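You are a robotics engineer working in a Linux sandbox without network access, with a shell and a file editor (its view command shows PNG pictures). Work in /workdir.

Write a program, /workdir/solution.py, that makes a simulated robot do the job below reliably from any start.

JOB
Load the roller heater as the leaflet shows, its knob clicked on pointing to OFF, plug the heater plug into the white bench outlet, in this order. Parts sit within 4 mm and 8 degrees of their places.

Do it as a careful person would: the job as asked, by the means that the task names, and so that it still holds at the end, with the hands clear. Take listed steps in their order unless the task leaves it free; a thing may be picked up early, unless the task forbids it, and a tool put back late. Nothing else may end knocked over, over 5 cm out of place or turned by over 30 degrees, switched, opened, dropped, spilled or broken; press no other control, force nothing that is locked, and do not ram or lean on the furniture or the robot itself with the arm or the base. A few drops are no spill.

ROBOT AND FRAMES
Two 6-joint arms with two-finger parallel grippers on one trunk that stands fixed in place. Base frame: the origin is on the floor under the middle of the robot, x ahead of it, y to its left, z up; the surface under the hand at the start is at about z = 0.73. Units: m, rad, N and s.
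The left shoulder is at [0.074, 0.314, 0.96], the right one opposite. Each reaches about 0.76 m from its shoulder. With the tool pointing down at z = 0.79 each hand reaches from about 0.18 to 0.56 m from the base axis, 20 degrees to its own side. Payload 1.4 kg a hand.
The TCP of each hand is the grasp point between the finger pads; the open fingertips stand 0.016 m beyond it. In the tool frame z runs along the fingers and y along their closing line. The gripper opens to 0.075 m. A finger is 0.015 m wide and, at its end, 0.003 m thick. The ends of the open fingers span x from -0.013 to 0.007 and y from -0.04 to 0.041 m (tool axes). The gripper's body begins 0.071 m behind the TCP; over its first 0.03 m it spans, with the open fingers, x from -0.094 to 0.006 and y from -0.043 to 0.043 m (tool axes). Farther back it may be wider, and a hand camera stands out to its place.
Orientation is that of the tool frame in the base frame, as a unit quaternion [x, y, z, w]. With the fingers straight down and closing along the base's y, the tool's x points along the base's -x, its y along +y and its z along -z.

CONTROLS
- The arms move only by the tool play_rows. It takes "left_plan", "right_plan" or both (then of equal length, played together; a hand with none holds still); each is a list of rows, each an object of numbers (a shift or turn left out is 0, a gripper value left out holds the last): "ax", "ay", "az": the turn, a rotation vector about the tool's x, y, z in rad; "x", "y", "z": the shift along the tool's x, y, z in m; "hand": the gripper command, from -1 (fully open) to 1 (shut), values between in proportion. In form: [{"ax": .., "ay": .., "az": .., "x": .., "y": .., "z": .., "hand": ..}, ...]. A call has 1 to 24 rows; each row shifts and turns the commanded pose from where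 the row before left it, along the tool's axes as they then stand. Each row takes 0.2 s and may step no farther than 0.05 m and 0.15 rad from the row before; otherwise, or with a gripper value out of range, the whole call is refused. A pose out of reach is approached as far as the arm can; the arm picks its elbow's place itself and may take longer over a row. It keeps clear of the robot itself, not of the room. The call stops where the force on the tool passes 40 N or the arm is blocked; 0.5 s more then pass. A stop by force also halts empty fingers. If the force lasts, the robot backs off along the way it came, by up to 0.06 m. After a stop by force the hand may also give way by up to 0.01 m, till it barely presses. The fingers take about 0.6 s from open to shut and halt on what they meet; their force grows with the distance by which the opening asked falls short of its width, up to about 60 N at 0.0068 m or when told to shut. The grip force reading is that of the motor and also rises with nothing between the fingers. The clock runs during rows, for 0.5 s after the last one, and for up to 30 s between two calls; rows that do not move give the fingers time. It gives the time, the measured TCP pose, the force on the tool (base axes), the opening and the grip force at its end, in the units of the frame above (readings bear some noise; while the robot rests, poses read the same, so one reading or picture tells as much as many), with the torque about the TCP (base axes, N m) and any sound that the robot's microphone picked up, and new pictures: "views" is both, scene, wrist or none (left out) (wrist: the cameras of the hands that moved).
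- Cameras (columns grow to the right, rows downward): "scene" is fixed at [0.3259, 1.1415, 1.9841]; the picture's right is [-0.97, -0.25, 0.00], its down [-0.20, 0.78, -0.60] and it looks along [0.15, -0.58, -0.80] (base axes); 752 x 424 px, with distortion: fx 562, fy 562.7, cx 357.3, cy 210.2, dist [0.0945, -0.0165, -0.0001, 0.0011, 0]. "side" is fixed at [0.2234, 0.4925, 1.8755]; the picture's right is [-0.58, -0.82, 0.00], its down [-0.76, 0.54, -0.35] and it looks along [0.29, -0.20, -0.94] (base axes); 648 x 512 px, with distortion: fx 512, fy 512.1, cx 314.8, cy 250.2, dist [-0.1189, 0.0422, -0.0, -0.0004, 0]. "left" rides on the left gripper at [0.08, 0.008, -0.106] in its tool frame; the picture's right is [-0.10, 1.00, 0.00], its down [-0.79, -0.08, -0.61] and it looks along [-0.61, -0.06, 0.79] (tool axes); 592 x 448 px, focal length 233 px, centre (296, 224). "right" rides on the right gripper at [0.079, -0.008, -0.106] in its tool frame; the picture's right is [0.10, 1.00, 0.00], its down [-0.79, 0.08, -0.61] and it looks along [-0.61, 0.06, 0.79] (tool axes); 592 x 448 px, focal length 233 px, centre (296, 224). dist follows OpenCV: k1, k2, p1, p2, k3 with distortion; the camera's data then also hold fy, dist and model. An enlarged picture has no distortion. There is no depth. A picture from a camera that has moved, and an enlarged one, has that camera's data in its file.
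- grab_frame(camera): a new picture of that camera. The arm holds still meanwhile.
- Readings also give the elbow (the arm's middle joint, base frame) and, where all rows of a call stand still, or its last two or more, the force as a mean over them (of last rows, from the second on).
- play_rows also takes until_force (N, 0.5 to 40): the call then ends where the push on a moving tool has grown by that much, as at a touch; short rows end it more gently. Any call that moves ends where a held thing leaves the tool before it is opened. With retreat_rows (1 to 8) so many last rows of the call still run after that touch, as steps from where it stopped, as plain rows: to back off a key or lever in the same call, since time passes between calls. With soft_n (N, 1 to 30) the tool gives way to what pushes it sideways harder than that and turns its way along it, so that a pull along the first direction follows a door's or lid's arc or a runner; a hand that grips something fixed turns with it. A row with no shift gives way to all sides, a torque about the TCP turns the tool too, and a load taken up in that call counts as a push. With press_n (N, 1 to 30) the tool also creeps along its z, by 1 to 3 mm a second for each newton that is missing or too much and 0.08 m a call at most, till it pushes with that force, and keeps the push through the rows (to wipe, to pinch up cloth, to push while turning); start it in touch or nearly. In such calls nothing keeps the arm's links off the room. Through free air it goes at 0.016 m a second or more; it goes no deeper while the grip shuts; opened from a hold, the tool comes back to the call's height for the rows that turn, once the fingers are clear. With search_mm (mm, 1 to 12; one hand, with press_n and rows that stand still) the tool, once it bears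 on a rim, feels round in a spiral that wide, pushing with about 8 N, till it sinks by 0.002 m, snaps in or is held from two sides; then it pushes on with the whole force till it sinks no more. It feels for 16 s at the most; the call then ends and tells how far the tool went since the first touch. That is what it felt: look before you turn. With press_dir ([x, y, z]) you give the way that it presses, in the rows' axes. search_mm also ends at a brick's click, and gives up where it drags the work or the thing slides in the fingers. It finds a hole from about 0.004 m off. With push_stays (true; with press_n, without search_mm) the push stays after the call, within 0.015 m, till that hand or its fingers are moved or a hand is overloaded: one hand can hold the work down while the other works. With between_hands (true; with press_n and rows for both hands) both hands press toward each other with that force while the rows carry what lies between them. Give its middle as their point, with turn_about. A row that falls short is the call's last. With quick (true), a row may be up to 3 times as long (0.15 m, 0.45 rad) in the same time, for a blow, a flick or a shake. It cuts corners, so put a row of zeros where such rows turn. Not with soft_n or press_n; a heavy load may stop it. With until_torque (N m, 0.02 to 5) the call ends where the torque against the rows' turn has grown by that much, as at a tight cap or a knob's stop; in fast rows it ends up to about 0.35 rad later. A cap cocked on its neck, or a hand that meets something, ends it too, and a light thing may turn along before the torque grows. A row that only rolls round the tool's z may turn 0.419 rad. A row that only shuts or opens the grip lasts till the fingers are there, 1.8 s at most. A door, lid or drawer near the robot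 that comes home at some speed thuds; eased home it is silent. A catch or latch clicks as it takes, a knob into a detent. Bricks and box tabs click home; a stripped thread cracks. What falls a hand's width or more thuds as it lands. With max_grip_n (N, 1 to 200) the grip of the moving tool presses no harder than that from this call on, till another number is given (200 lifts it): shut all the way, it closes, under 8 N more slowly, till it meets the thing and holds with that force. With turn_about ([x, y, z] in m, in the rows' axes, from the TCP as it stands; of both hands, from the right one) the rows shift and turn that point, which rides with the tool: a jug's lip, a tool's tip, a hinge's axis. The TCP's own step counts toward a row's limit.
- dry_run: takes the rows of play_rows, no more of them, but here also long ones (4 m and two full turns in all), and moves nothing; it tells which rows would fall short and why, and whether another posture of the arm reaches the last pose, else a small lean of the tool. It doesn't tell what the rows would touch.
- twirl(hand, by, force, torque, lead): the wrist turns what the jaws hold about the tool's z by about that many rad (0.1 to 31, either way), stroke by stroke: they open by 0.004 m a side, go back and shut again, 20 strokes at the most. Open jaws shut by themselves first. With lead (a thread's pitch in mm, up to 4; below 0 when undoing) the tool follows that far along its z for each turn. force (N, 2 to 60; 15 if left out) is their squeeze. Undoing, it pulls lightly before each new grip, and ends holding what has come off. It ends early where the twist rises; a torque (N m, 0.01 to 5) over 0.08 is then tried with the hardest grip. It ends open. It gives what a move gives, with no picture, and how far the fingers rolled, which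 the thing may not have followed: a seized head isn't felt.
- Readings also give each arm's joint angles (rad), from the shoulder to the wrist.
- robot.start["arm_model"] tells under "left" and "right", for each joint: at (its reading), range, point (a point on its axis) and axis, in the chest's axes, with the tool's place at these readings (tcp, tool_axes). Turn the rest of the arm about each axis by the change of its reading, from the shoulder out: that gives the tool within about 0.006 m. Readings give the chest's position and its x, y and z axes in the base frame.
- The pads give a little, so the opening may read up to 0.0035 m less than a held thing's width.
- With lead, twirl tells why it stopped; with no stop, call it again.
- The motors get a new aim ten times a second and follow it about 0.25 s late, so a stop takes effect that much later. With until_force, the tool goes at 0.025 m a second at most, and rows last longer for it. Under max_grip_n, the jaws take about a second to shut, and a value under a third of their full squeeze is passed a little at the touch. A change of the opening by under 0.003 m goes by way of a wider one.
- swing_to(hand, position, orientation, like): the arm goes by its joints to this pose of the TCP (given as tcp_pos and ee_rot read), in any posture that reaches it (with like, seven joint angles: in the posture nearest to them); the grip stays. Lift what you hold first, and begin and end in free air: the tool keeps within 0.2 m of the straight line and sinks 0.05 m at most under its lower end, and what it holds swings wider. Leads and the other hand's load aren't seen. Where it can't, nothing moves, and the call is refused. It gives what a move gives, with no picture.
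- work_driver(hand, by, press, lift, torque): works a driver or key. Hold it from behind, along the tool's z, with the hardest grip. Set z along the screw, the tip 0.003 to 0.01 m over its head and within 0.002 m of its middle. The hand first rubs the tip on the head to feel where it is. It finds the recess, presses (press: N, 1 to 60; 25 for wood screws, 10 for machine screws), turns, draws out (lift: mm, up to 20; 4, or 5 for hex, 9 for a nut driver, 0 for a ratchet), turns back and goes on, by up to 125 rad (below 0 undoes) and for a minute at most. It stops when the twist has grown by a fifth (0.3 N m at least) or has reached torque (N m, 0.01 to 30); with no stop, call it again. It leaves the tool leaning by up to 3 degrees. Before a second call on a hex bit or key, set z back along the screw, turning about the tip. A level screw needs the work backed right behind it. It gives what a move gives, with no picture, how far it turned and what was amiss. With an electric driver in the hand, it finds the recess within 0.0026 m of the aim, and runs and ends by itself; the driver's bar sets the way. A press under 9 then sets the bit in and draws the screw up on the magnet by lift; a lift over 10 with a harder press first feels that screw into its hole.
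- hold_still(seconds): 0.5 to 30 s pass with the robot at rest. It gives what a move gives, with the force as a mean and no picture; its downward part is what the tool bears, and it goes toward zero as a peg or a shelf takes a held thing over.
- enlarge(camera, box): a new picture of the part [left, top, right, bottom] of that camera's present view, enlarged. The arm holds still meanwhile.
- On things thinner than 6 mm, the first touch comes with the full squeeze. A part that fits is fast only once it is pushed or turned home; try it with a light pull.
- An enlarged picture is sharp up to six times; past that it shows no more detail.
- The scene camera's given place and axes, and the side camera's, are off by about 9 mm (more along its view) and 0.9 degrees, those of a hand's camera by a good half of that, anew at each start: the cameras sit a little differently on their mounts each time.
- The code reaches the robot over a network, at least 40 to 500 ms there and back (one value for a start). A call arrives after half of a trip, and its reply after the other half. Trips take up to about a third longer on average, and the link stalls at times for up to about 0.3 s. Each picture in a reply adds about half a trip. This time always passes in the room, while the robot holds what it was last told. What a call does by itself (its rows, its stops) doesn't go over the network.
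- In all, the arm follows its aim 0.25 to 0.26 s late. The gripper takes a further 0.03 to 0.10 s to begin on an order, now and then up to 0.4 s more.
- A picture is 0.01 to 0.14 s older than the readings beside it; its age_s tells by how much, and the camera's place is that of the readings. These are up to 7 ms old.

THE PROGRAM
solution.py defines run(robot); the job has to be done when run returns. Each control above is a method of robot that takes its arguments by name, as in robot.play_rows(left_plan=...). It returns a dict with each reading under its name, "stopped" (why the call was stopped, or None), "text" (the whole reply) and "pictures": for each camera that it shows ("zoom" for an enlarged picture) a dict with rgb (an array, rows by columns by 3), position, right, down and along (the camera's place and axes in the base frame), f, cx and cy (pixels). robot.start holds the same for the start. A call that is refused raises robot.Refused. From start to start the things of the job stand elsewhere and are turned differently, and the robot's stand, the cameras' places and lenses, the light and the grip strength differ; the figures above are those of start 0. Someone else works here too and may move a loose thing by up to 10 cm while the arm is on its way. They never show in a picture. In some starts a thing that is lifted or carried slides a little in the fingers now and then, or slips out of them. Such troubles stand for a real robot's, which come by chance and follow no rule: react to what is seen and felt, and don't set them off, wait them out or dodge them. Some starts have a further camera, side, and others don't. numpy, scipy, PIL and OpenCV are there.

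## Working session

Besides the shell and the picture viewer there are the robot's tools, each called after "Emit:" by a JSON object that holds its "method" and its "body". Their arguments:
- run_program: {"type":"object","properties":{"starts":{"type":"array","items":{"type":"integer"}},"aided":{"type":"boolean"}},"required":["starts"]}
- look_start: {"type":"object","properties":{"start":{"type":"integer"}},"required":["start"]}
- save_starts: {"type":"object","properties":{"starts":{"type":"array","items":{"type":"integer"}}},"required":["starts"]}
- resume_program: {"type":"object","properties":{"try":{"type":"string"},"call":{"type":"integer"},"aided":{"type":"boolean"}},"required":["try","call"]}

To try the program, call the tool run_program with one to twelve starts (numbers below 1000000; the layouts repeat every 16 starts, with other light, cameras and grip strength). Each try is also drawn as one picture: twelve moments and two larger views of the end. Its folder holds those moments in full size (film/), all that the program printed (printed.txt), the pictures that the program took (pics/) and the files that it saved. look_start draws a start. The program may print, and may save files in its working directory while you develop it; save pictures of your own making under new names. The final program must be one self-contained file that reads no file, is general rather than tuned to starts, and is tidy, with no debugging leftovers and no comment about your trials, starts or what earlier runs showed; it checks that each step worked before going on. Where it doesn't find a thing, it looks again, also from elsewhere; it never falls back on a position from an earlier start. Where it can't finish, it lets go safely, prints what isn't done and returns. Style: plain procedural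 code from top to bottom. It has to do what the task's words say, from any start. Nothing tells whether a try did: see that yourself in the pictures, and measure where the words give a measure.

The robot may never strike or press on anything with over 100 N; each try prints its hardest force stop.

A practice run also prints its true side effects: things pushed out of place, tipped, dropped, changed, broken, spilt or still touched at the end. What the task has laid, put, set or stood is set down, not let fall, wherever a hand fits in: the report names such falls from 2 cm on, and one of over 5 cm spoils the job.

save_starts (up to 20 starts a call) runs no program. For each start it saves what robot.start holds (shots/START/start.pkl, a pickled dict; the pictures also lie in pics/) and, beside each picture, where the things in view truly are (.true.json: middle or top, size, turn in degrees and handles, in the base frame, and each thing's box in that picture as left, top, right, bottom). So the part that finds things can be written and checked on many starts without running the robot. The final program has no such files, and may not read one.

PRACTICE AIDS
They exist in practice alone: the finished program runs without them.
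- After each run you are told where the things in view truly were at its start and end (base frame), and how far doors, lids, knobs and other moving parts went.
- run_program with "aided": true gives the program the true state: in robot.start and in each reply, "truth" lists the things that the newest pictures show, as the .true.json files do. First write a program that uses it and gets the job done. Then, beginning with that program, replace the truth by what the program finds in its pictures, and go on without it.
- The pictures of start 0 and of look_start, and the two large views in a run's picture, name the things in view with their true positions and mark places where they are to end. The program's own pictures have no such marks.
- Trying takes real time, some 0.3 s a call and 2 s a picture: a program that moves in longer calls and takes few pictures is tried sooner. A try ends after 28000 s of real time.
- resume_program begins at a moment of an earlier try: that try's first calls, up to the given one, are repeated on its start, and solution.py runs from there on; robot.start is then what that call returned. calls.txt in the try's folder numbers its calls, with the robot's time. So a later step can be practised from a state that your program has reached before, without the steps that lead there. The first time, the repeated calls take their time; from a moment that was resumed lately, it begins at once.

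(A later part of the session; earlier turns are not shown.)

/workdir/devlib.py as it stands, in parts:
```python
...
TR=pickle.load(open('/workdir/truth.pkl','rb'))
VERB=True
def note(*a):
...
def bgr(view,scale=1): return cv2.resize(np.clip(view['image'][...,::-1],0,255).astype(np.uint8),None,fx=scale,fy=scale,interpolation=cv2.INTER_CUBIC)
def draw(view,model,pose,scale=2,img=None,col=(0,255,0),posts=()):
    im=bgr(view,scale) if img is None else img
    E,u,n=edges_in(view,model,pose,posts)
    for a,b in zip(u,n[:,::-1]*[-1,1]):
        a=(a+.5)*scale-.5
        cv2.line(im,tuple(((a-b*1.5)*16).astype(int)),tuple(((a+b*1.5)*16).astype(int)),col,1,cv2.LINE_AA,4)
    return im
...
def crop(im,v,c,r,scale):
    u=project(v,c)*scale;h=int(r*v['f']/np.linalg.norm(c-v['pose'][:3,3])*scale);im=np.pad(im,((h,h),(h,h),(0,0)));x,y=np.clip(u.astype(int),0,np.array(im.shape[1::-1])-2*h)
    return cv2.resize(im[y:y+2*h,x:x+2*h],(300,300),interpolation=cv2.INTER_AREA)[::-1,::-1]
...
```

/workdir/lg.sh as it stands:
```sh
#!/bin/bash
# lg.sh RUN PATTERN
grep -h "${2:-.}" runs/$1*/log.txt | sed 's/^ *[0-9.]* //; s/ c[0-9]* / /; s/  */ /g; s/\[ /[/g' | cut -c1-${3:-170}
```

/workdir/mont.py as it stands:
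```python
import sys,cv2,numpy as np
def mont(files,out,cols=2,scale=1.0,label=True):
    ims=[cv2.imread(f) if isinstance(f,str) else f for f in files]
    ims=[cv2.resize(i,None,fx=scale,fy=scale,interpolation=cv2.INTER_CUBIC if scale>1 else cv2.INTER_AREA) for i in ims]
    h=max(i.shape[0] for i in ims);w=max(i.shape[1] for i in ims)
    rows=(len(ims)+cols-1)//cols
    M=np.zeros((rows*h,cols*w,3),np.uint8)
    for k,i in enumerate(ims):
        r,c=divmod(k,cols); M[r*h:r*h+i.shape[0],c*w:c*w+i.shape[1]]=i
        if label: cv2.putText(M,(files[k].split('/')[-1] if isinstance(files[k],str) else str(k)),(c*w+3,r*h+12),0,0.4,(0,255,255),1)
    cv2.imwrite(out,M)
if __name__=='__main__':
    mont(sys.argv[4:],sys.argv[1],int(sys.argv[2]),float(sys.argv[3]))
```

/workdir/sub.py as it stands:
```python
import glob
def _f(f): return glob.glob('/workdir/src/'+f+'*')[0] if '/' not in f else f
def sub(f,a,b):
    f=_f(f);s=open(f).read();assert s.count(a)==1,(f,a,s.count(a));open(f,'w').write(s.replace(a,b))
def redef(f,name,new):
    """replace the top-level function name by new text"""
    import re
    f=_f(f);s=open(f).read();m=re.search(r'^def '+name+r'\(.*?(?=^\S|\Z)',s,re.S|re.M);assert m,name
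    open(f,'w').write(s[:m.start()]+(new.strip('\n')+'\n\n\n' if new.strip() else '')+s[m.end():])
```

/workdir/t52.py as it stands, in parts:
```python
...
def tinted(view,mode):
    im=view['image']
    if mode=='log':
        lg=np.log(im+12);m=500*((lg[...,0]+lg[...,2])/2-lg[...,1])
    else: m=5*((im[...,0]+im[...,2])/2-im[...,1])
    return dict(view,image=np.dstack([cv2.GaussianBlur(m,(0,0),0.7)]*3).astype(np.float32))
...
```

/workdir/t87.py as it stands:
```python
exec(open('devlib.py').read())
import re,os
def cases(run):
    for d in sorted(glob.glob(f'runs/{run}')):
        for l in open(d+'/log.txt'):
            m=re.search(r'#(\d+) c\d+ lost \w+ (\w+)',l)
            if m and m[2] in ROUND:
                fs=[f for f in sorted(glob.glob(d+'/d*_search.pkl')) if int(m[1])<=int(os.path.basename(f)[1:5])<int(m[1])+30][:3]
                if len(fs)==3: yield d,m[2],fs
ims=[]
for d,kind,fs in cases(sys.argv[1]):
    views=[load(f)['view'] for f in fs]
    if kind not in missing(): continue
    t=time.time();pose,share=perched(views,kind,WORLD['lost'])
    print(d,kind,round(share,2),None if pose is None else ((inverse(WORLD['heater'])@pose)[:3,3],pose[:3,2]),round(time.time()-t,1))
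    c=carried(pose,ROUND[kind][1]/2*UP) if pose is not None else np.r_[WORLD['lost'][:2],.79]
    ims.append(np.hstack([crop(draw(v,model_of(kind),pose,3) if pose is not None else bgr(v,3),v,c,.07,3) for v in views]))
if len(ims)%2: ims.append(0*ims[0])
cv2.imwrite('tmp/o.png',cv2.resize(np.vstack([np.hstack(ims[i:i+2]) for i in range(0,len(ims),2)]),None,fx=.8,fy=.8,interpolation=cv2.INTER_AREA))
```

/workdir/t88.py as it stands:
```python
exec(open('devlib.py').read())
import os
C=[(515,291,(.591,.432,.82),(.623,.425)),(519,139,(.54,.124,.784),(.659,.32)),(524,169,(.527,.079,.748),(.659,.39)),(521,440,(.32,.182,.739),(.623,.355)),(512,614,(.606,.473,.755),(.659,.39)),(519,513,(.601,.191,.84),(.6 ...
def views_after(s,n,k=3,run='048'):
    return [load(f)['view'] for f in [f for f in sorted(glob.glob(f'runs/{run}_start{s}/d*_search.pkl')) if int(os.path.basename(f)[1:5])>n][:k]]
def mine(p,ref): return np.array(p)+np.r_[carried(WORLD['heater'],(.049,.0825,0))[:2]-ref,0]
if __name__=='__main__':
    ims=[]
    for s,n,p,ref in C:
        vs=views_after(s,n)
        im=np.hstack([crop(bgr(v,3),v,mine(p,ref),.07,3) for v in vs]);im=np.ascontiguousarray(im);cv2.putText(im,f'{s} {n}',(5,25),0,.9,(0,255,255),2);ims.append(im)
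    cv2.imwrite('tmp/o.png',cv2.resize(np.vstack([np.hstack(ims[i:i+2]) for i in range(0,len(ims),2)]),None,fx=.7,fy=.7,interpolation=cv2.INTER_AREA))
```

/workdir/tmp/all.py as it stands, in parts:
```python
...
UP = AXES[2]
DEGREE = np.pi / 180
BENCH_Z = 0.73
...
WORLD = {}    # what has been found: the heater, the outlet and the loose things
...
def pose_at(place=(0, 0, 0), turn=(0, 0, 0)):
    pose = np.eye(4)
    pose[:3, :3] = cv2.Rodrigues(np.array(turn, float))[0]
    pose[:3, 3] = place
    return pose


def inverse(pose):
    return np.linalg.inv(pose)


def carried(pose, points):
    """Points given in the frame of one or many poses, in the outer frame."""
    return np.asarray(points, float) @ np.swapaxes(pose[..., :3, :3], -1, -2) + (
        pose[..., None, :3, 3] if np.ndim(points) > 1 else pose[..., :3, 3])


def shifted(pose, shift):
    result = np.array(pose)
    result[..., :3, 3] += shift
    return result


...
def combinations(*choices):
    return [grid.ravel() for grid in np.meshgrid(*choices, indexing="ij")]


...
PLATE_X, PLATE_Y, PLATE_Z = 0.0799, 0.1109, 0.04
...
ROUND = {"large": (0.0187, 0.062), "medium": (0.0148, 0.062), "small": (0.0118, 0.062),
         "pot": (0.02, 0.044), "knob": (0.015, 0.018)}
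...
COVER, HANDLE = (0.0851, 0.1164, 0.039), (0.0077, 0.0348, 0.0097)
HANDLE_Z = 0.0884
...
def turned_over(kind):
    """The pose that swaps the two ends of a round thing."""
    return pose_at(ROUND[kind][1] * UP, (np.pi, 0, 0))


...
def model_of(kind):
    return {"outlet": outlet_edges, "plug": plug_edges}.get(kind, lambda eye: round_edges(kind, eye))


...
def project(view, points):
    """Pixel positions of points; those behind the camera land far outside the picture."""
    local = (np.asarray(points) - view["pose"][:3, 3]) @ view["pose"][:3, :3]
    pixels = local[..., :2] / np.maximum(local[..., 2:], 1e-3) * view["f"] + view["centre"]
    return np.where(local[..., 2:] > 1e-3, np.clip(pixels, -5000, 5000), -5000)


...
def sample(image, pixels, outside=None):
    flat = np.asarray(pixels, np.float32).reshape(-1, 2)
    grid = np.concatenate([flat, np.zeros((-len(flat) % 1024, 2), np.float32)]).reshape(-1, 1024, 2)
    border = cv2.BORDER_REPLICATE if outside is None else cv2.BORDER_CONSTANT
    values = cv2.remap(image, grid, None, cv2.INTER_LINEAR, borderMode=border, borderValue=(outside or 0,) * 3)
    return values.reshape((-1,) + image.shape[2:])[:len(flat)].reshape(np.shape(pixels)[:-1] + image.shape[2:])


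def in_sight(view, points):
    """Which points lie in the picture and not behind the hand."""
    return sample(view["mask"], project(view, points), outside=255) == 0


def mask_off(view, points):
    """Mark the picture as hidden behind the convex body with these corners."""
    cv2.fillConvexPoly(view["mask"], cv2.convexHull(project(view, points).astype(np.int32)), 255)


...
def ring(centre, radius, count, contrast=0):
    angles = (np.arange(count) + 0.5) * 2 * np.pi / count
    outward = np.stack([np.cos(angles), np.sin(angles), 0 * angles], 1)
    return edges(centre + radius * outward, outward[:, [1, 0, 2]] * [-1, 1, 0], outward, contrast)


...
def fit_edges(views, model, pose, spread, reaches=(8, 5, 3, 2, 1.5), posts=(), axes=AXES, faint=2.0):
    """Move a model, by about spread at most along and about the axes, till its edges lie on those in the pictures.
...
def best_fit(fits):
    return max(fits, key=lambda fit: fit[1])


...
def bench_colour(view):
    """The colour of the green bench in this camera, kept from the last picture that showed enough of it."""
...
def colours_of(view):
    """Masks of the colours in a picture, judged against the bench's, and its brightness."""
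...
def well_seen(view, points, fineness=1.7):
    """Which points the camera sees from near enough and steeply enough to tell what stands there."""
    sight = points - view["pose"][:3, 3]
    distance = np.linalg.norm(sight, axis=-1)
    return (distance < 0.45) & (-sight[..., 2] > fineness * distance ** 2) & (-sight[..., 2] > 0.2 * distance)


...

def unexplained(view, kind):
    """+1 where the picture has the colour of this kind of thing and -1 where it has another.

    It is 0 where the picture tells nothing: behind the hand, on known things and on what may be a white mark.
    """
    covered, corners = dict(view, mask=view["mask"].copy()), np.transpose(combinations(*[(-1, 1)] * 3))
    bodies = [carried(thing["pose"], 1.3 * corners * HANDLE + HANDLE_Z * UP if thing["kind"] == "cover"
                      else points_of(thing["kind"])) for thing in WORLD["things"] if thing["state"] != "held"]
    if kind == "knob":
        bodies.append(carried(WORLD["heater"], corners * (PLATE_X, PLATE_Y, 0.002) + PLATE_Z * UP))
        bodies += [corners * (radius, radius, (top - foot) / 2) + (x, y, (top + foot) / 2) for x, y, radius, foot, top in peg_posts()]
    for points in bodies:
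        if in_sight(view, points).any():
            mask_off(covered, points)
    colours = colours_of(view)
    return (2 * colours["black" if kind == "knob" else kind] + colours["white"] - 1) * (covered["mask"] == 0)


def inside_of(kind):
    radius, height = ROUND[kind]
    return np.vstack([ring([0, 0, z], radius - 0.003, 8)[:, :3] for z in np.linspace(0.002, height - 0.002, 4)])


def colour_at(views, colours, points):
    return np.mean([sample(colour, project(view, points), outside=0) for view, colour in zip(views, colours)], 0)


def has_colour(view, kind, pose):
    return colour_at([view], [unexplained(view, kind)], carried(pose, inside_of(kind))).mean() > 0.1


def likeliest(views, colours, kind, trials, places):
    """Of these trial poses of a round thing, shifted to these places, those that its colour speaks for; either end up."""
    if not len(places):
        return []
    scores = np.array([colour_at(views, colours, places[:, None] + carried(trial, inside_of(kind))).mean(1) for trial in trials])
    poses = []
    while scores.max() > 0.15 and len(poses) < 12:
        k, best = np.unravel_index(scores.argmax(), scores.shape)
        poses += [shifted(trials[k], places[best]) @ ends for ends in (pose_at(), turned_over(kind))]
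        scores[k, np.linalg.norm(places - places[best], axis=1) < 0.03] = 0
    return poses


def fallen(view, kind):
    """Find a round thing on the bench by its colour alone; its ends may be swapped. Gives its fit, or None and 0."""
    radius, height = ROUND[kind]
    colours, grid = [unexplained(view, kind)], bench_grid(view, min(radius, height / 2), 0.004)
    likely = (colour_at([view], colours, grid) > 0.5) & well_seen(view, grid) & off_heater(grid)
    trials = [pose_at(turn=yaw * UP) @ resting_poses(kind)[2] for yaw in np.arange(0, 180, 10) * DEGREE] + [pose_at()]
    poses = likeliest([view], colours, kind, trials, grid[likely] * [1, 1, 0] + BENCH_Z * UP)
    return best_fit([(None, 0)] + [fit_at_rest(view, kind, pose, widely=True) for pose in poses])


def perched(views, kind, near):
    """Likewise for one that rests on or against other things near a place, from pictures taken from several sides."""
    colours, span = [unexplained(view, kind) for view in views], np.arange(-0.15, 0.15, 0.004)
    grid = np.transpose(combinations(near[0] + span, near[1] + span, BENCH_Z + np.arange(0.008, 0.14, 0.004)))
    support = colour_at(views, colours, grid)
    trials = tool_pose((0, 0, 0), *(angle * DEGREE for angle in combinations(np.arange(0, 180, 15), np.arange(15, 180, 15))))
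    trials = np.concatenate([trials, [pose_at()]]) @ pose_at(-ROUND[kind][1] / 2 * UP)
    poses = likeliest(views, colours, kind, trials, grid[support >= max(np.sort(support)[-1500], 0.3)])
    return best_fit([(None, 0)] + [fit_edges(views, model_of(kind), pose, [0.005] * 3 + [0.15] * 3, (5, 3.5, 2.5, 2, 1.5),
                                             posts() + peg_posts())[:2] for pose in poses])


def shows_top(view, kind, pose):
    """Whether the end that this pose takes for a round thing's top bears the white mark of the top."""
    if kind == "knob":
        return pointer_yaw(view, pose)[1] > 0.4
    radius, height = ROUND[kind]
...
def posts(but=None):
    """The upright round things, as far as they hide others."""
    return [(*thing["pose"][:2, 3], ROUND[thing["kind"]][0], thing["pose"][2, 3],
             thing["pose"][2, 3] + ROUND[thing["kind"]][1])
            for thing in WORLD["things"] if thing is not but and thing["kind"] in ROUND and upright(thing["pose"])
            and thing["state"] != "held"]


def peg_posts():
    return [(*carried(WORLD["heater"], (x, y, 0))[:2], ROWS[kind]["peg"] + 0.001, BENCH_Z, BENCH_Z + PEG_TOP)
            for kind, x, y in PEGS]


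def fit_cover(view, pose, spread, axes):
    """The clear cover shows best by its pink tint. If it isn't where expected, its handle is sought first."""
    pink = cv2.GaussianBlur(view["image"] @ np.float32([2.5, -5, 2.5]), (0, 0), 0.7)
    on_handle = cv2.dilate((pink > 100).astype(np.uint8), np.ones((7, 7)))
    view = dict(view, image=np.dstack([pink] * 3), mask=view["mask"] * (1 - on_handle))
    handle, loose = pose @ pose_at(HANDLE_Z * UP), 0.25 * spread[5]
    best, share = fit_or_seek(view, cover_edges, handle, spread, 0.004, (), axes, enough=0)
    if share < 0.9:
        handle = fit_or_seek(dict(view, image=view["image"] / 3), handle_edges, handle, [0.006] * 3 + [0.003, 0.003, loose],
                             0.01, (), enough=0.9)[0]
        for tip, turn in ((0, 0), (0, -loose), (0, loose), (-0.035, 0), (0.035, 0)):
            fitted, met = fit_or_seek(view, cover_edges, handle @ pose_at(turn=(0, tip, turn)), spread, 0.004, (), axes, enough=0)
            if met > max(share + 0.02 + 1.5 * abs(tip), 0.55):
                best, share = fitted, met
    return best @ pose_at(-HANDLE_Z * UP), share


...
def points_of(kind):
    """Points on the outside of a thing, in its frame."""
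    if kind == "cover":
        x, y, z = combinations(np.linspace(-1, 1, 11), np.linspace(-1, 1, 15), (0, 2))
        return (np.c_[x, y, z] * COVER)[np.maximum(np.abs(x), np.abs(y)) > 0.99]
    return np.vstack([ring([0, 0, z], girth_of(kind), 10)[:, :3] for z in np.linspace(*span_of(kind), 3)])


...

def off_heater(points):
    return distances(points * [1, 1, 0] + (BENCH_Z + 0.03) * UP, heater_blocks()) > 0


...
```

View /workdir/tmp/o.png

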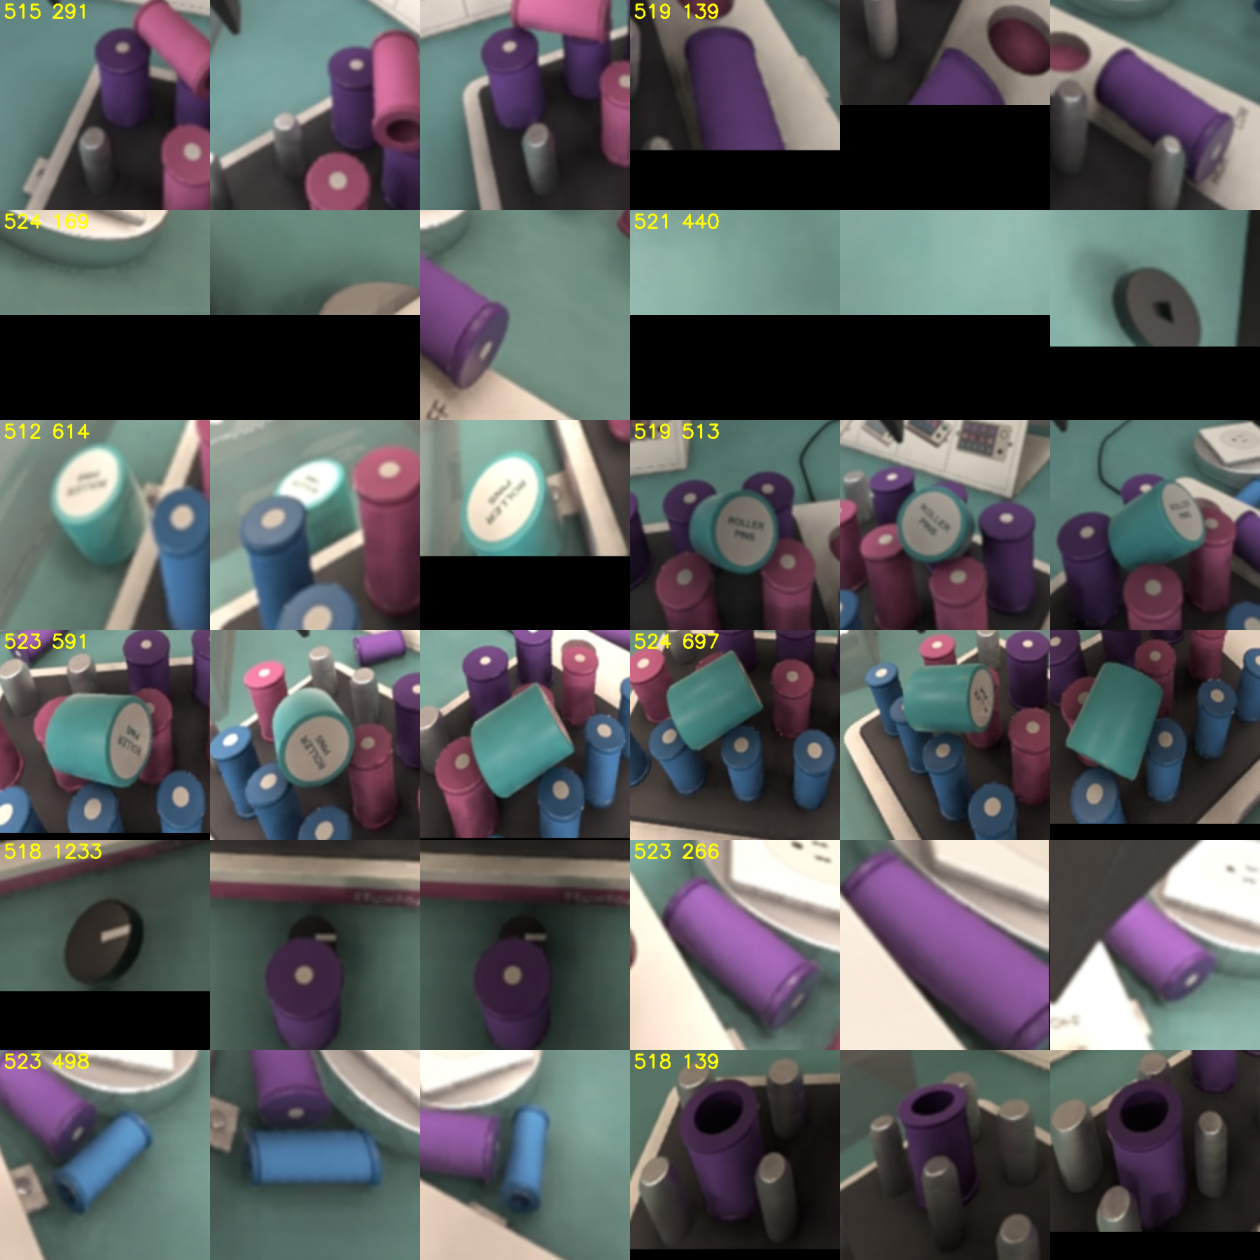

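```bash
cd /workdir && cat > e7.py <<'E'
from sub import *
redef('42','unexplained','''
def unexplained(view, kind):
    """+1 where the picture has the colour of this kind of thing and -1 where it has another.

    It is 0 where the picture tells nothing: behind the hand, where a known thing accounts for the colour, and on
    what may be a white mark.
    """
    corners = np.transpose(combinations(*[(-1, 1)] * 3))
    bodies = [(colour_of(thing["kind"]), carried(thing["pose"], 1.3 * corners * HANDLE + HANDLE_Z * UP
                                                 if thing["kind"] == "cover" else points_of(thing["kind"])))
              for thing in WORLD["things"] if thing["state"] != "held"]
    bodies += [("black", corners * (radius, radius, (top - foot) / 2) + (x, y, (top + foot) / 2))
               for x, y, radius, foot, top in peg_posts()]
    if kind == "knob":
        bodies.append(("black", carried(WORLD["heater"], corners * (PLATE_X, PLATE_Y, 0.002) + PLATE_Z * UP)))
    alike, hidden = (dict(view, mask=view["mask"].copy()) for _ in range(2))
    for colour, points in bodies:
        if in_sight(view, points).any():
            mask_off(alike if colour == colour_of(kind) else hidden, points)
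    own, white = (colours_of(view)[name] for name in (colour_of(kind), "white"))
    return (own - (1 - own) * (1 - white) * (hidden["mask"] == 0)) * (alike["mask"] == 0)
''')
sub('42','def unexplained(','''def colour_of(kind):
    return {"knob": "black", "plug": "black", "cover": "medium"}.get(kind, kind)


def unexplained(''')
redef('42','inside_of','''
def inside_of(kind):
    """Points inside a round thing, or inside the handle of the cover."""
    if kind == "cover":
        return np.transpose(combinations((-0.7, 0.7), np.linspace(-0.95, 0.95, 6), (-0.7, 0.7))) * HANDLE + HANDLE_Z * UP
    radius, height = ROUND[kind]
    return np.vstack([ring([0, 0, z], radius - 0.003, 8)[:, :3] for z in np.linspace(0.002, height - 0.002, 4)])


def lookalikes(kind):
    """Changes of a thing's pose that its colour doesn't show: swapped ends, or the cover rolled about its handle."""
    if kind == "cover":
        return [pose_at(HANDLE_Z * UP, (0, roll, 0)) @ pose_at(-HANDLE_Z * UP) for roll in np.linspace(-0.6, 0.6, 13)]
    return [pose_at(), turned_over(kind)]
''')
redef('42','likeliest','''
def likeliest(views, colours, kind, trials, places):
    """Of these trial poses of a thing, shifted to these places, those that its colour speaks for."""
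    if not len(places):
        return []
    scores = np.array([colour_at(views, colours, places[:, None] + carried(trial, inside_of(kind))).mean(1) for trial in trials])
    poses = []
    while scores.max() > 0.15 and len(poses) < 6:
        k, best = np.unravel_index(scores.argmax(), scores.shape)
        poses.append(shifted(trials[k], places[best]))
        scores[k, np.linalg.norm(places - places[best], axis=1) < 0.03] = 0
    return [pose @ change for pose in poses for change in lookalikes(kind)]
''')
sub('42','& well_seen(view, grid) & off_heater(grid)\n','& well_seen(view, grid) & over_bench(grid) & off_heater(grid)\n')
redef('42','perched','''
def perched(views, kind, near):
    """Find a thing that rests on or against others near a place, in pictures from several sides. Gives its fit."""
    colours, span = [unexplained(view, kind) for view in views], np.arange(-0.18, 0.18, 0.004)
    grid = np.transpose(combinations(near[0] + span, near[1] + span, BENCH_Z + np.arange(0.008, 0.2, 0.004)))
    support = colour_at(views, colours, grid) * over_bench(grid)
    yaw, tilt = combinations(np.arange(0, 180, 12), np.arange(-48, 49, 12) if kind == "cover" else np.arange(6, 180, 12))
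    trials = np.array([pose_at(turn=a * UP) @ pose_at(turn=(b, 0, 0)) for a, b in zip(yaw * DEGREE, tilt * DEGREE)])
    poses = likeliest(views, colours, kind, trials @ pose_at(-inside_of(kind).mean(0)),
                      grid[support >= max(np.sort(support)[-1500], 0.3)])
    views, model, origin = (([tinted(view) for view in views], cover_edges, pose_at(HANDLE_Z * UP)) if kind == "cover"
                            else (views, model_of(kind), pose_at()))
    reaches = np.geomspace(12 if kind == "cover" else 5, 1.5, 6)
    fits = [fit_edges(views, model, pose @ origin, [0.005] * 3 + [0.15] * 3, reaches, posts() + peg_posts()) for pose in poses]
    return best_fit([(None, 0)] + [(pose @ inverse(origin), share) for pose, share, _ in fits])
''')
sub('42','''def fit_cover(view, pose, spread, axes):
    """The clear cover shows best by its pink tint. If it isn't where expected, its handle is sought first."""
    pink = cv2.GaussianBlur(view["image"] @ np.float32([2.5, -5, 2.5]), (0, 0), 0.7)
    on_handle = cv2.dilate((pink > 100).astype(np.uint8), np.ones((7, 7)))
    view = dict(view, image=np.dstack([pink] * 3), mask=view["mask"] * (1 - on_handle))
    handle, loose = pose @''','''def tinted(view):
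    """A picture of how pink things are, in which the clear cover shows best."""
    pink = cv2.GaussianBlur(view["image"] @ np.float32([2.5, -5, 2.5]), (0, 0), 0.7)
    on_handle = cv2.dilate((pink > 100).astype(np.uint8), np.ones((7, 7)))
    return dict(view, image=np.dstack([pink] * 3), mask=view["mask"] * (1 - on_handle))


def fit_cover(view, pose, spread, axes):
    """Fit the cover. If it isn't where expected, its handle is sought first."""
    view, handle, loose = tinted(view), pose @''')
sub('44','def off_heater(','''def over_bench(points):
    return carried(inverse(WORLD["heater"]), points)[..., 0] > WORLD["edge"] + 0.01


def off_heater(''')
E
python e7.py && sed -i "s/if m and m\[2\] in ROUND:/if m and m[2] in sys.argv[2].split(','):/; s/c=carried(pose,ROUND\[kind\]\[1\]\/2\*UP)/c=carried(pose,inside_of(kind).mean(0)*(.5 if kind=='cover' else 1))/; s/draw(v,model_of(kind),pose,3)/(draw(v,cover_edges,pose@pose_at(HANDLE_Z*UP),3) if kind=='cover' else draw(v,model_of(kind),pose,3))/; s/v,c,.07,3/v,c,.17 if kind=='cover' else .07,3/" t87.py && python t87.py '048*' cover,pot | cut -c6-
```

```text
048_start512 pot 0 None 0.2
048_start512 cover 0 None 0.1
048_start514 cover 0.41 (array([-0.013,  0.108,  0.057]), array([0.345, 0.383, 0.857])) 5.0
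048_start515 cover 0.7 (array([-0.017,  0.097,  0.053]), array([-0.004,  0.461,  0.887])) 4.2
048_start518 cover 0.49 (array([-0.002,  0.101,  0.054]), array([0.117, 0.471, 0.874])) 5.1
048_start519 pot 0.45 (array([ 0.034, -0.084,  0.07 ]), array([ 0.791, -0.146, -0.594])) 4.0
048_start519 cover 0.74 (array([-0.01 ,  0.095,  0.042]), array([0.004, 0.363, 0.932])) 3.8
048_start521 cover 0.28 (array([-0.026, -0.05 , -0.001]), array([0.699, 0.133, 0.702])) 2.0
048_start523 pot 0.39 (array([-0.028,  0.003,  0.127]), array([ 0.521,  0.256, -0.815])) 6.0
048_start523 cover 0.74 (array([-0.076,  0.148,  0.056]), array([0.321, 0.435, 0.841])) 5.5
048_start524 pot 0.34 (array([-0.04 ,  0.026,  0.122]), array([ 0.594, -0.34 , -0.729])) 2.2
048_start524 cover 0.67 (array([-0.05 ,  0.076,  0.053]), array([-0.334,  0.313,  0.889])) 4.6
```

View /workdir/tmp/o.png

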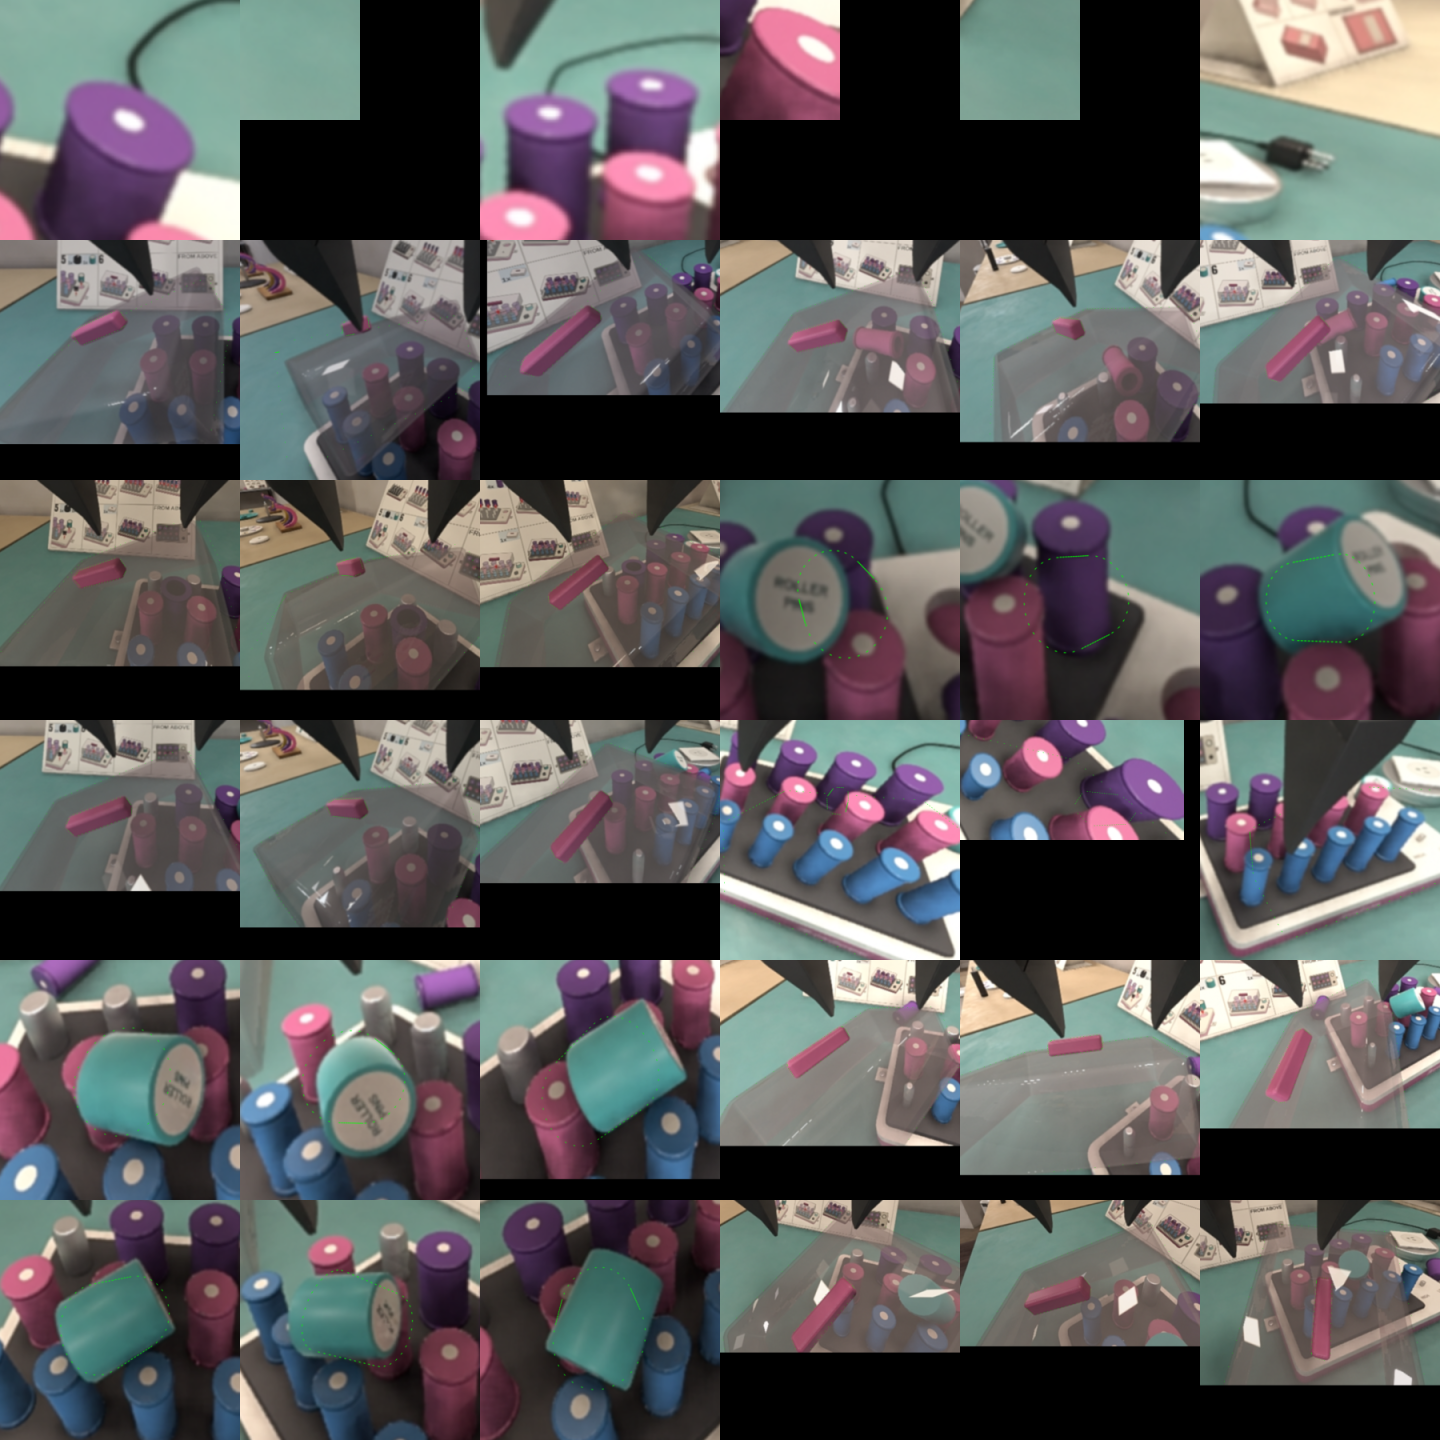

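```bash
cd /workdir && ./lg.sh 048_start512 . 110 | awk '/DROP cover/{f=1} f' | head -12; cat > e8.py <<'E'
from sub import *
sub('30','''def mask_off(view, points):
    """Mark the picture as hidden behind the convex body with these corners."""
    cv2.fillConvexPoly(view["mask"], cv2.convexHull(project(view, points).astype(np.int32)), 255)
''','''def paint(layer, view, points, value):
    """Paint the convex body with these corners on a layer of a picture."""
    cv2.fillConvexPoly(layer, cv2.convexHull(project(view, points).astype(np.int32)), float(value))


def mask_off(view, points):
    paint(view["mask"], view, points, 255)
''')
redef('42','unexplained','''
def evidence(view, kind):
    """What a picture tells of a lost thing: "colour" is +1 for its colour, -1 for another, and 0 behind the hand,
    on known things of that colour and on what may be a white mark; "depth" is how far off the known things are.
    """
    corners = np.transpose(combinations(*[(-1, 1)] * 3))
    bodies = [(colour_of(thing["kind"]), carried(thing["pose"], 1.3 * corners * HANDLE + HANDLE_Z * UP
                                                 if thing["kind"] == "cover" else points_of(thing["kind"])))
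              for thing in WORLD["things"] if thing["state"] != "held"]
    bodies += [("black", corners * (radius, radius, (top - foot) / 2) + (x, y, (top + foot) / 2))
               for x, y, radius, foot, top in peg_posts()]
    colours = colours_of(view)
    colour = (2 * colours[colour_of(kind)] + colours["white"] - 1) * colours["seen"]
    depth = np.ones_like(colour)
    aways = [np.linalg.norm(points.mean(0) - view["pose"][:3, 3]) for _, points in bodies]
    for away, (name, points) in sorted(zip(aways, bodies), key=lambda body: -body[0]):
        if in_sight(view, points).any():
            paint(depth, view, points, away)
            if name == colour_of(kind):
                paint(colour, view, points, 0)
    if kind == "knob":
        paint(colour, view, carried(WORLD["heater"], corners * (PLATE_X, PLATE_Y, 0.002) + PLATE_Z * UP), 0)
    return dict(view, colour=colour, depth=depth)
''')
redef('42','colour_at','''
def support_at(clues, points):
    """How much the evidence of some pictures speaks for the lost thing being at these points, from -1 to 1."""
    total = 0
    for clue in clues:
        pixels = project(clue, points)
        colour = sample(clue["colour"], pixels, outside=0)
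        hidden = np.linalg.norm(points - clue["pose"][:3, 3], axis=-1) > sample(clue["depth"], pixels)
        total = total + np.where(hidden, np.maximum(colour, 0), colour)
    return total / len(clues)
''')
sub('42','colour_at([view], [unexplained(view, kind)], carried','support_at([evidence(view, kind)], carried')
sub('42','def likeliest(views, colours, kind','def likeliest(clues, kind')
sub('42','np.array([colour_at(views, colours, places','np.array([support_at(clues, places')
sub('42','colours, grid = [unexplained(view, kind)],','clues, grid = [evidence(view, kind)],')
sub('42','(colour_at([view], colours, grid) > 0.5)','(support_at(clues, grid) > 0.5)')
sub('42','likeliest([view], colours, kind','likeliest(clues, kind')
sub('42','colours, span = [unexplained(view, kind) for view in views], np.arange(-0.18, 0.18, 0.004)','clues, span = [evidence(view, kind) for view in views], np.arange(-0.24, 0.24, 0.004)')
sub('42','colour_at(views, colours, grid) *','support_at(clues, grid) *')
sub('42','likeliest(views, colours, kind, trials @','likeliest(clues, kind, trials @')
sub('42','''    reaches = np.geomspace(12 if kind == "cover" else 5, 1.5, 6)
    fits = [fit_edges(views, model, pose @ origin, [0.005] * 3 + [0.15] * 3, reaches, posts() + peg_posts()) for pose in poses]
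''','''    fits = [fit_edges(views, model, pose @ origin, [0.005] * 3 + [0.15] * 3, np.geomspace(reach, 1.5, 7), posts() + peg_posts())
            for pose in poses for reach in (6, 14)]
''')
E
python e8.py; sed -i 's/fx=.8,fy=.8/fx=.6,fy=.6/' t87.py; sed -i 's/tuple(((a+b\*1.5)\*16).astype(int)),col,1,/tuple(((a+b*1.5)*16).astype(int)),col,TH,/; s/^VERB=True/VERB=True;TH=1/' devlib.py; sed -i "s/^    t=time.time()/    TH=6 if kind=='cover' else 2;t=time.time()/" t87.py; python t87.py '048*' cover,pot,large,medium,small,knob | cut -c6-; python t87.py '048*' cover,pot >/dev/null
```

```text
#670 text: DROP cover 18 24
#671 lost left cover 0.0751 [0.67 0.38 0.97]
#671 resync left DROP row 18 (left hand): the held thing left the tool [1.5 0.5 -0.2]
#671 search ['cover'] left [0.67 0.38] 0
#672 renew [2.97 0.37 9.16 4.13 -16.89 2.1 ]
#673 renewed [-2.28 -0.66 -2.24 -0.7 7.5 1.73]
#675 search ['cover'] left [0.67 0.38] 40
#678 search ['cover'] left [0.67 0.38] -40
#681 search ['cover'] left (0.38, 0.08) 25
#684 search ['cover'] left (0.79, 0.08) 25
#687 search ['cover'] left (0.8, 0.33) 25
#690 search ['cover'] left (0.34, 0.33) 25
048_start512 medium 0.79 (array([-0.006,  0.029,  0.102]), array([ 0.009,  0.004, -1.   ])) 3.1
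048_start512 small 0 None 0.5
048_start512 small 0 None 0.8
048_start512 knob 0.72 (array([0.156, 0.01 , 0.104]), array([-0.467,  0.17 , -0.868])) 3.5
048_start512 pot 0 None 0.1
048_start512 cover 0.47 (array([ 0.095, -0.16 , -0.069]), array([-0.057, -0.43 ,  0.901])) 2.5
048_start514 large 0.89 (array([-0.018, -0.152,  0.056]), array([ 0.962,  0.272, -0.035])) 4.2
048_start514 knob 0.26 (array([-0.222, -0.059,  0.172]), array([ 0.944, -0.173, -0.28 ])) 3.0
048_start514 cover 0.47 (array([-0.004,  0.108,  0.054]), array([0.259, 0.404, 0.877])) 10.6
048_start515 medium 0.84 (array([0.03 , 0.02 , 0.121]), array([ 0.774,  0.63 , -0.056])) 3.9
048_start515 knob 0.51 (array([ 0.048, -0.151,  0.021]), array([ 0.934, -0.303,  0.187])) 20.3
048_start515 cover 0.7 (array([-0.017,  0.097,  0.053]), array([-0.004,  0.461,  0.887])) 6.6
048_start518 large 0.82 (array([0.013, 0.054, 0.105]), array([ 0.003,  0.007, -1.   ])) 3.0
048_start518 knob 0.43 (array([-0.124,  0.007,  0.022]), array([-0.223,  0.971, -0.09 ])) 4.1
048_start518 cover 0.65 (array([-0.001,  0.103,  0.052]), array([0.118, 0.442, 0.889])) 7.9
048_start519 large 0.47 (array([-0.017, -0.129,  0.063]), array([ 0.224, -0.655, -0.721])) 2.4
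048_start519 knob 0.32 (array([-0.211, -0.012,  0.194]), array([ 0.933, -0.17 , -0.318])) 2.0
048_start519 pot 0.39 (array([ 0.043, -0.081,  0.06 ]), array([ 0.568, -0.37 , -0.735])) 3.1
048_start519 cover 0.75 (array([-0.01 ,  0.095,  0.042]), array([0.004, 0.363, 0.932])) 6.1
048_start521 small 0.74 (array([-0.224, -0.023,  0.031]), array([-0.043,  0.64 , -0.767])) 1.2
048_start521 knob 0.34 (array([-0.235, -0.338,  0.072]), array([ 0.004, -0.098,  0.995])) 35.4
048_start521 cover 0 None 1.0
048_start523 large 0.94 (array([ 0.008, -0.124,  0.055]), array([ 0.964, -0.267, -0.018])) 3.1
048_start523 small 0 None 0.2
048_start523 pot 0.55 (array([ 0.038, -0.025,  0.029]), array([-0.083,  0.082, -0.993])) 5.0
048_start523 cover 0.75 (array([-0.076,  0.148,  0.056]), array([0.321, 0.435, 0.841])) 7.9
048_start524 large 0.71 (array([ 0.024, -0.14 ,  0.098]), array([ 0.042, -0.011, -0.999])) 2.4
048_start524 large 0.93 (array([ 0.035, -0.189,  0.056]), array([-0.941,  0.34 ,  0.007])) 2.5
048_start524 medium 0.83 (array([ 0.002, -0.153,  0.064]), array([ 0.908, -0.14 , -0.394])) 2.2
048_start524 knob 0.33 (array([-0.205, -0.11 ,  0.192]), array([ 0.928, -0.163, -0.335])) 31.0
048_start524 pot 0.51 (array([-0.021,  0.002,  0.124]), array([-0.332,  0.878, -0.344])) 2.3
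048_start524 cover 0.67 (array([-0.05 ,  0.076,  0.053]), array([-0.334,  0.313,  0.889])) 7.7
```

View /workdir/tmp/o.png

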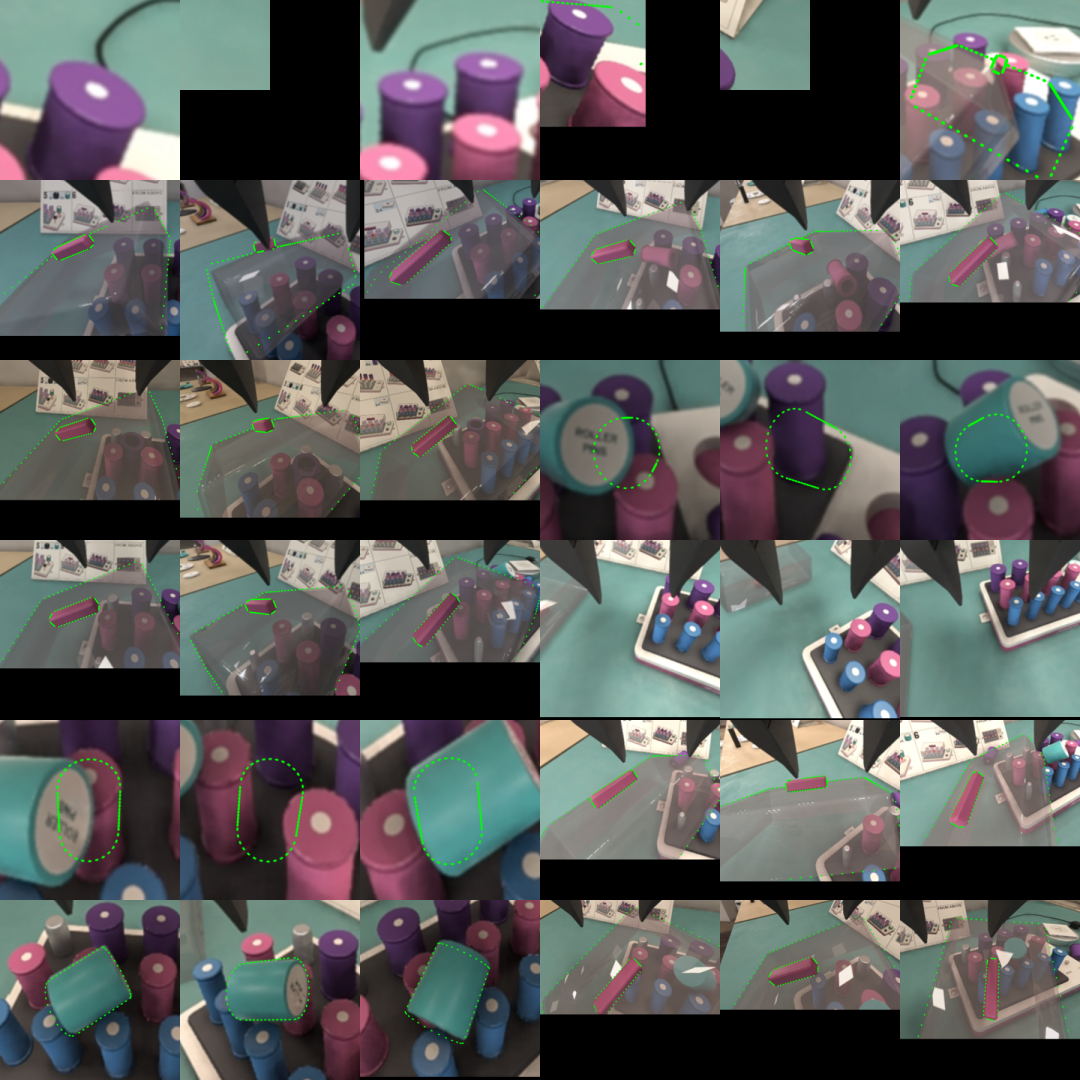

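```bash
cd /workdir && grep -n -A14 "^def bench_colour" src/*.py | cut -d- -f3- ; cat > t89.py <<'E'
__name__='x'
exec(open('t88.py').read())
ims=[]
for s,n,p,ref in C[4:8]:
    vs=views_after(s,n);row=[]
    for v in vs:
        c=colours_of(v);im=bgr(v,1);im[c['pot']>0]=(0,255,255)
        col=sample(v['image'],project(v,mine(p,ref)[None]))[0];l=np.log(col+2)-np.log(bench_colour(v)+2)
        print(s,bench_colour(v),col,l[0]-l[1],l[2]-l[1])
        row.append(crop(im,v,mine(p,ref),.07,1))
    ims.append(np.hstack(row))
cv2.imwrite('tmp/o.png',cv2.resize(np.vstack([np.hstack(ims[i:i+2]) for i in range(0,len(ims),2)]),None,fx=.6,fy=.6,interpolation=cv2.INTER_AREA))
E
python t89.py
```

```text
src/40_calib.py:121:def bench_colour(view):
    """The colour of the green bench in this camera, kept from the last picture that showed enough of it."""
    colours, seen = laid_flat(view, level_grid((0.3, -0.3), (0.8, 0.8), BENCH_Z, 0.008))
    green = colours[seen & (colours[..., 1] > 1.12 * colours[..., 0]) & (colours[..., 1] > 0.8 * colours[..., 2])]
    if len(green) > 150:
        ARMS[view["hand"]]["bench colour"] = np.median(green, 0)
    return ARMS[view["hand"]]["bench colour"]


512 [132.    173.359 159.738] [ 76.938 130.125 122.125] -0.24609423 0.018401623
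512 [156.583 196.    181.764] [ 69.875 110.875 102.875] -0.22936344 0.0011043549
512 [138.438 177.938 164.   ] [176.141 210.215 195.094] 0.07282114 0.006702423
519 [ 80.989 112.999 107.156] [97.406 93.406 87.25 ] 0.36728334 -0.014559746
519 [ 94.594 126.    119.594] [118.531 118.531 110.   ] 0.28151608 -0.02206564
519 [ 87.344 119.562 113.77 ] [ 59.625 116.031 113.777] -0.3419447 0.029546738
523 [122.848 159.    148.719] [ 95.327 155.354 149.671] -0.22610712 0.029206753
523 [130.978 170.469 159.542] [150.656 136.176 122.   ] 0.359694 -0.042794228
523 [129.    165.    154.812] [ 94.508 156.    150.   ] -0.25017452 0.024228573
524 [106.633 138.145 125.161] [22.375 39.102 52.938] -0.26778364 0.38737655
524 [110.    141.609 128.732] [26.465 40.576 50.264] -0.15402699 0.2989545
524 [100.    127.406 115.741] [23.438 36.513 48.294] -0.17677975 0.3613646
```

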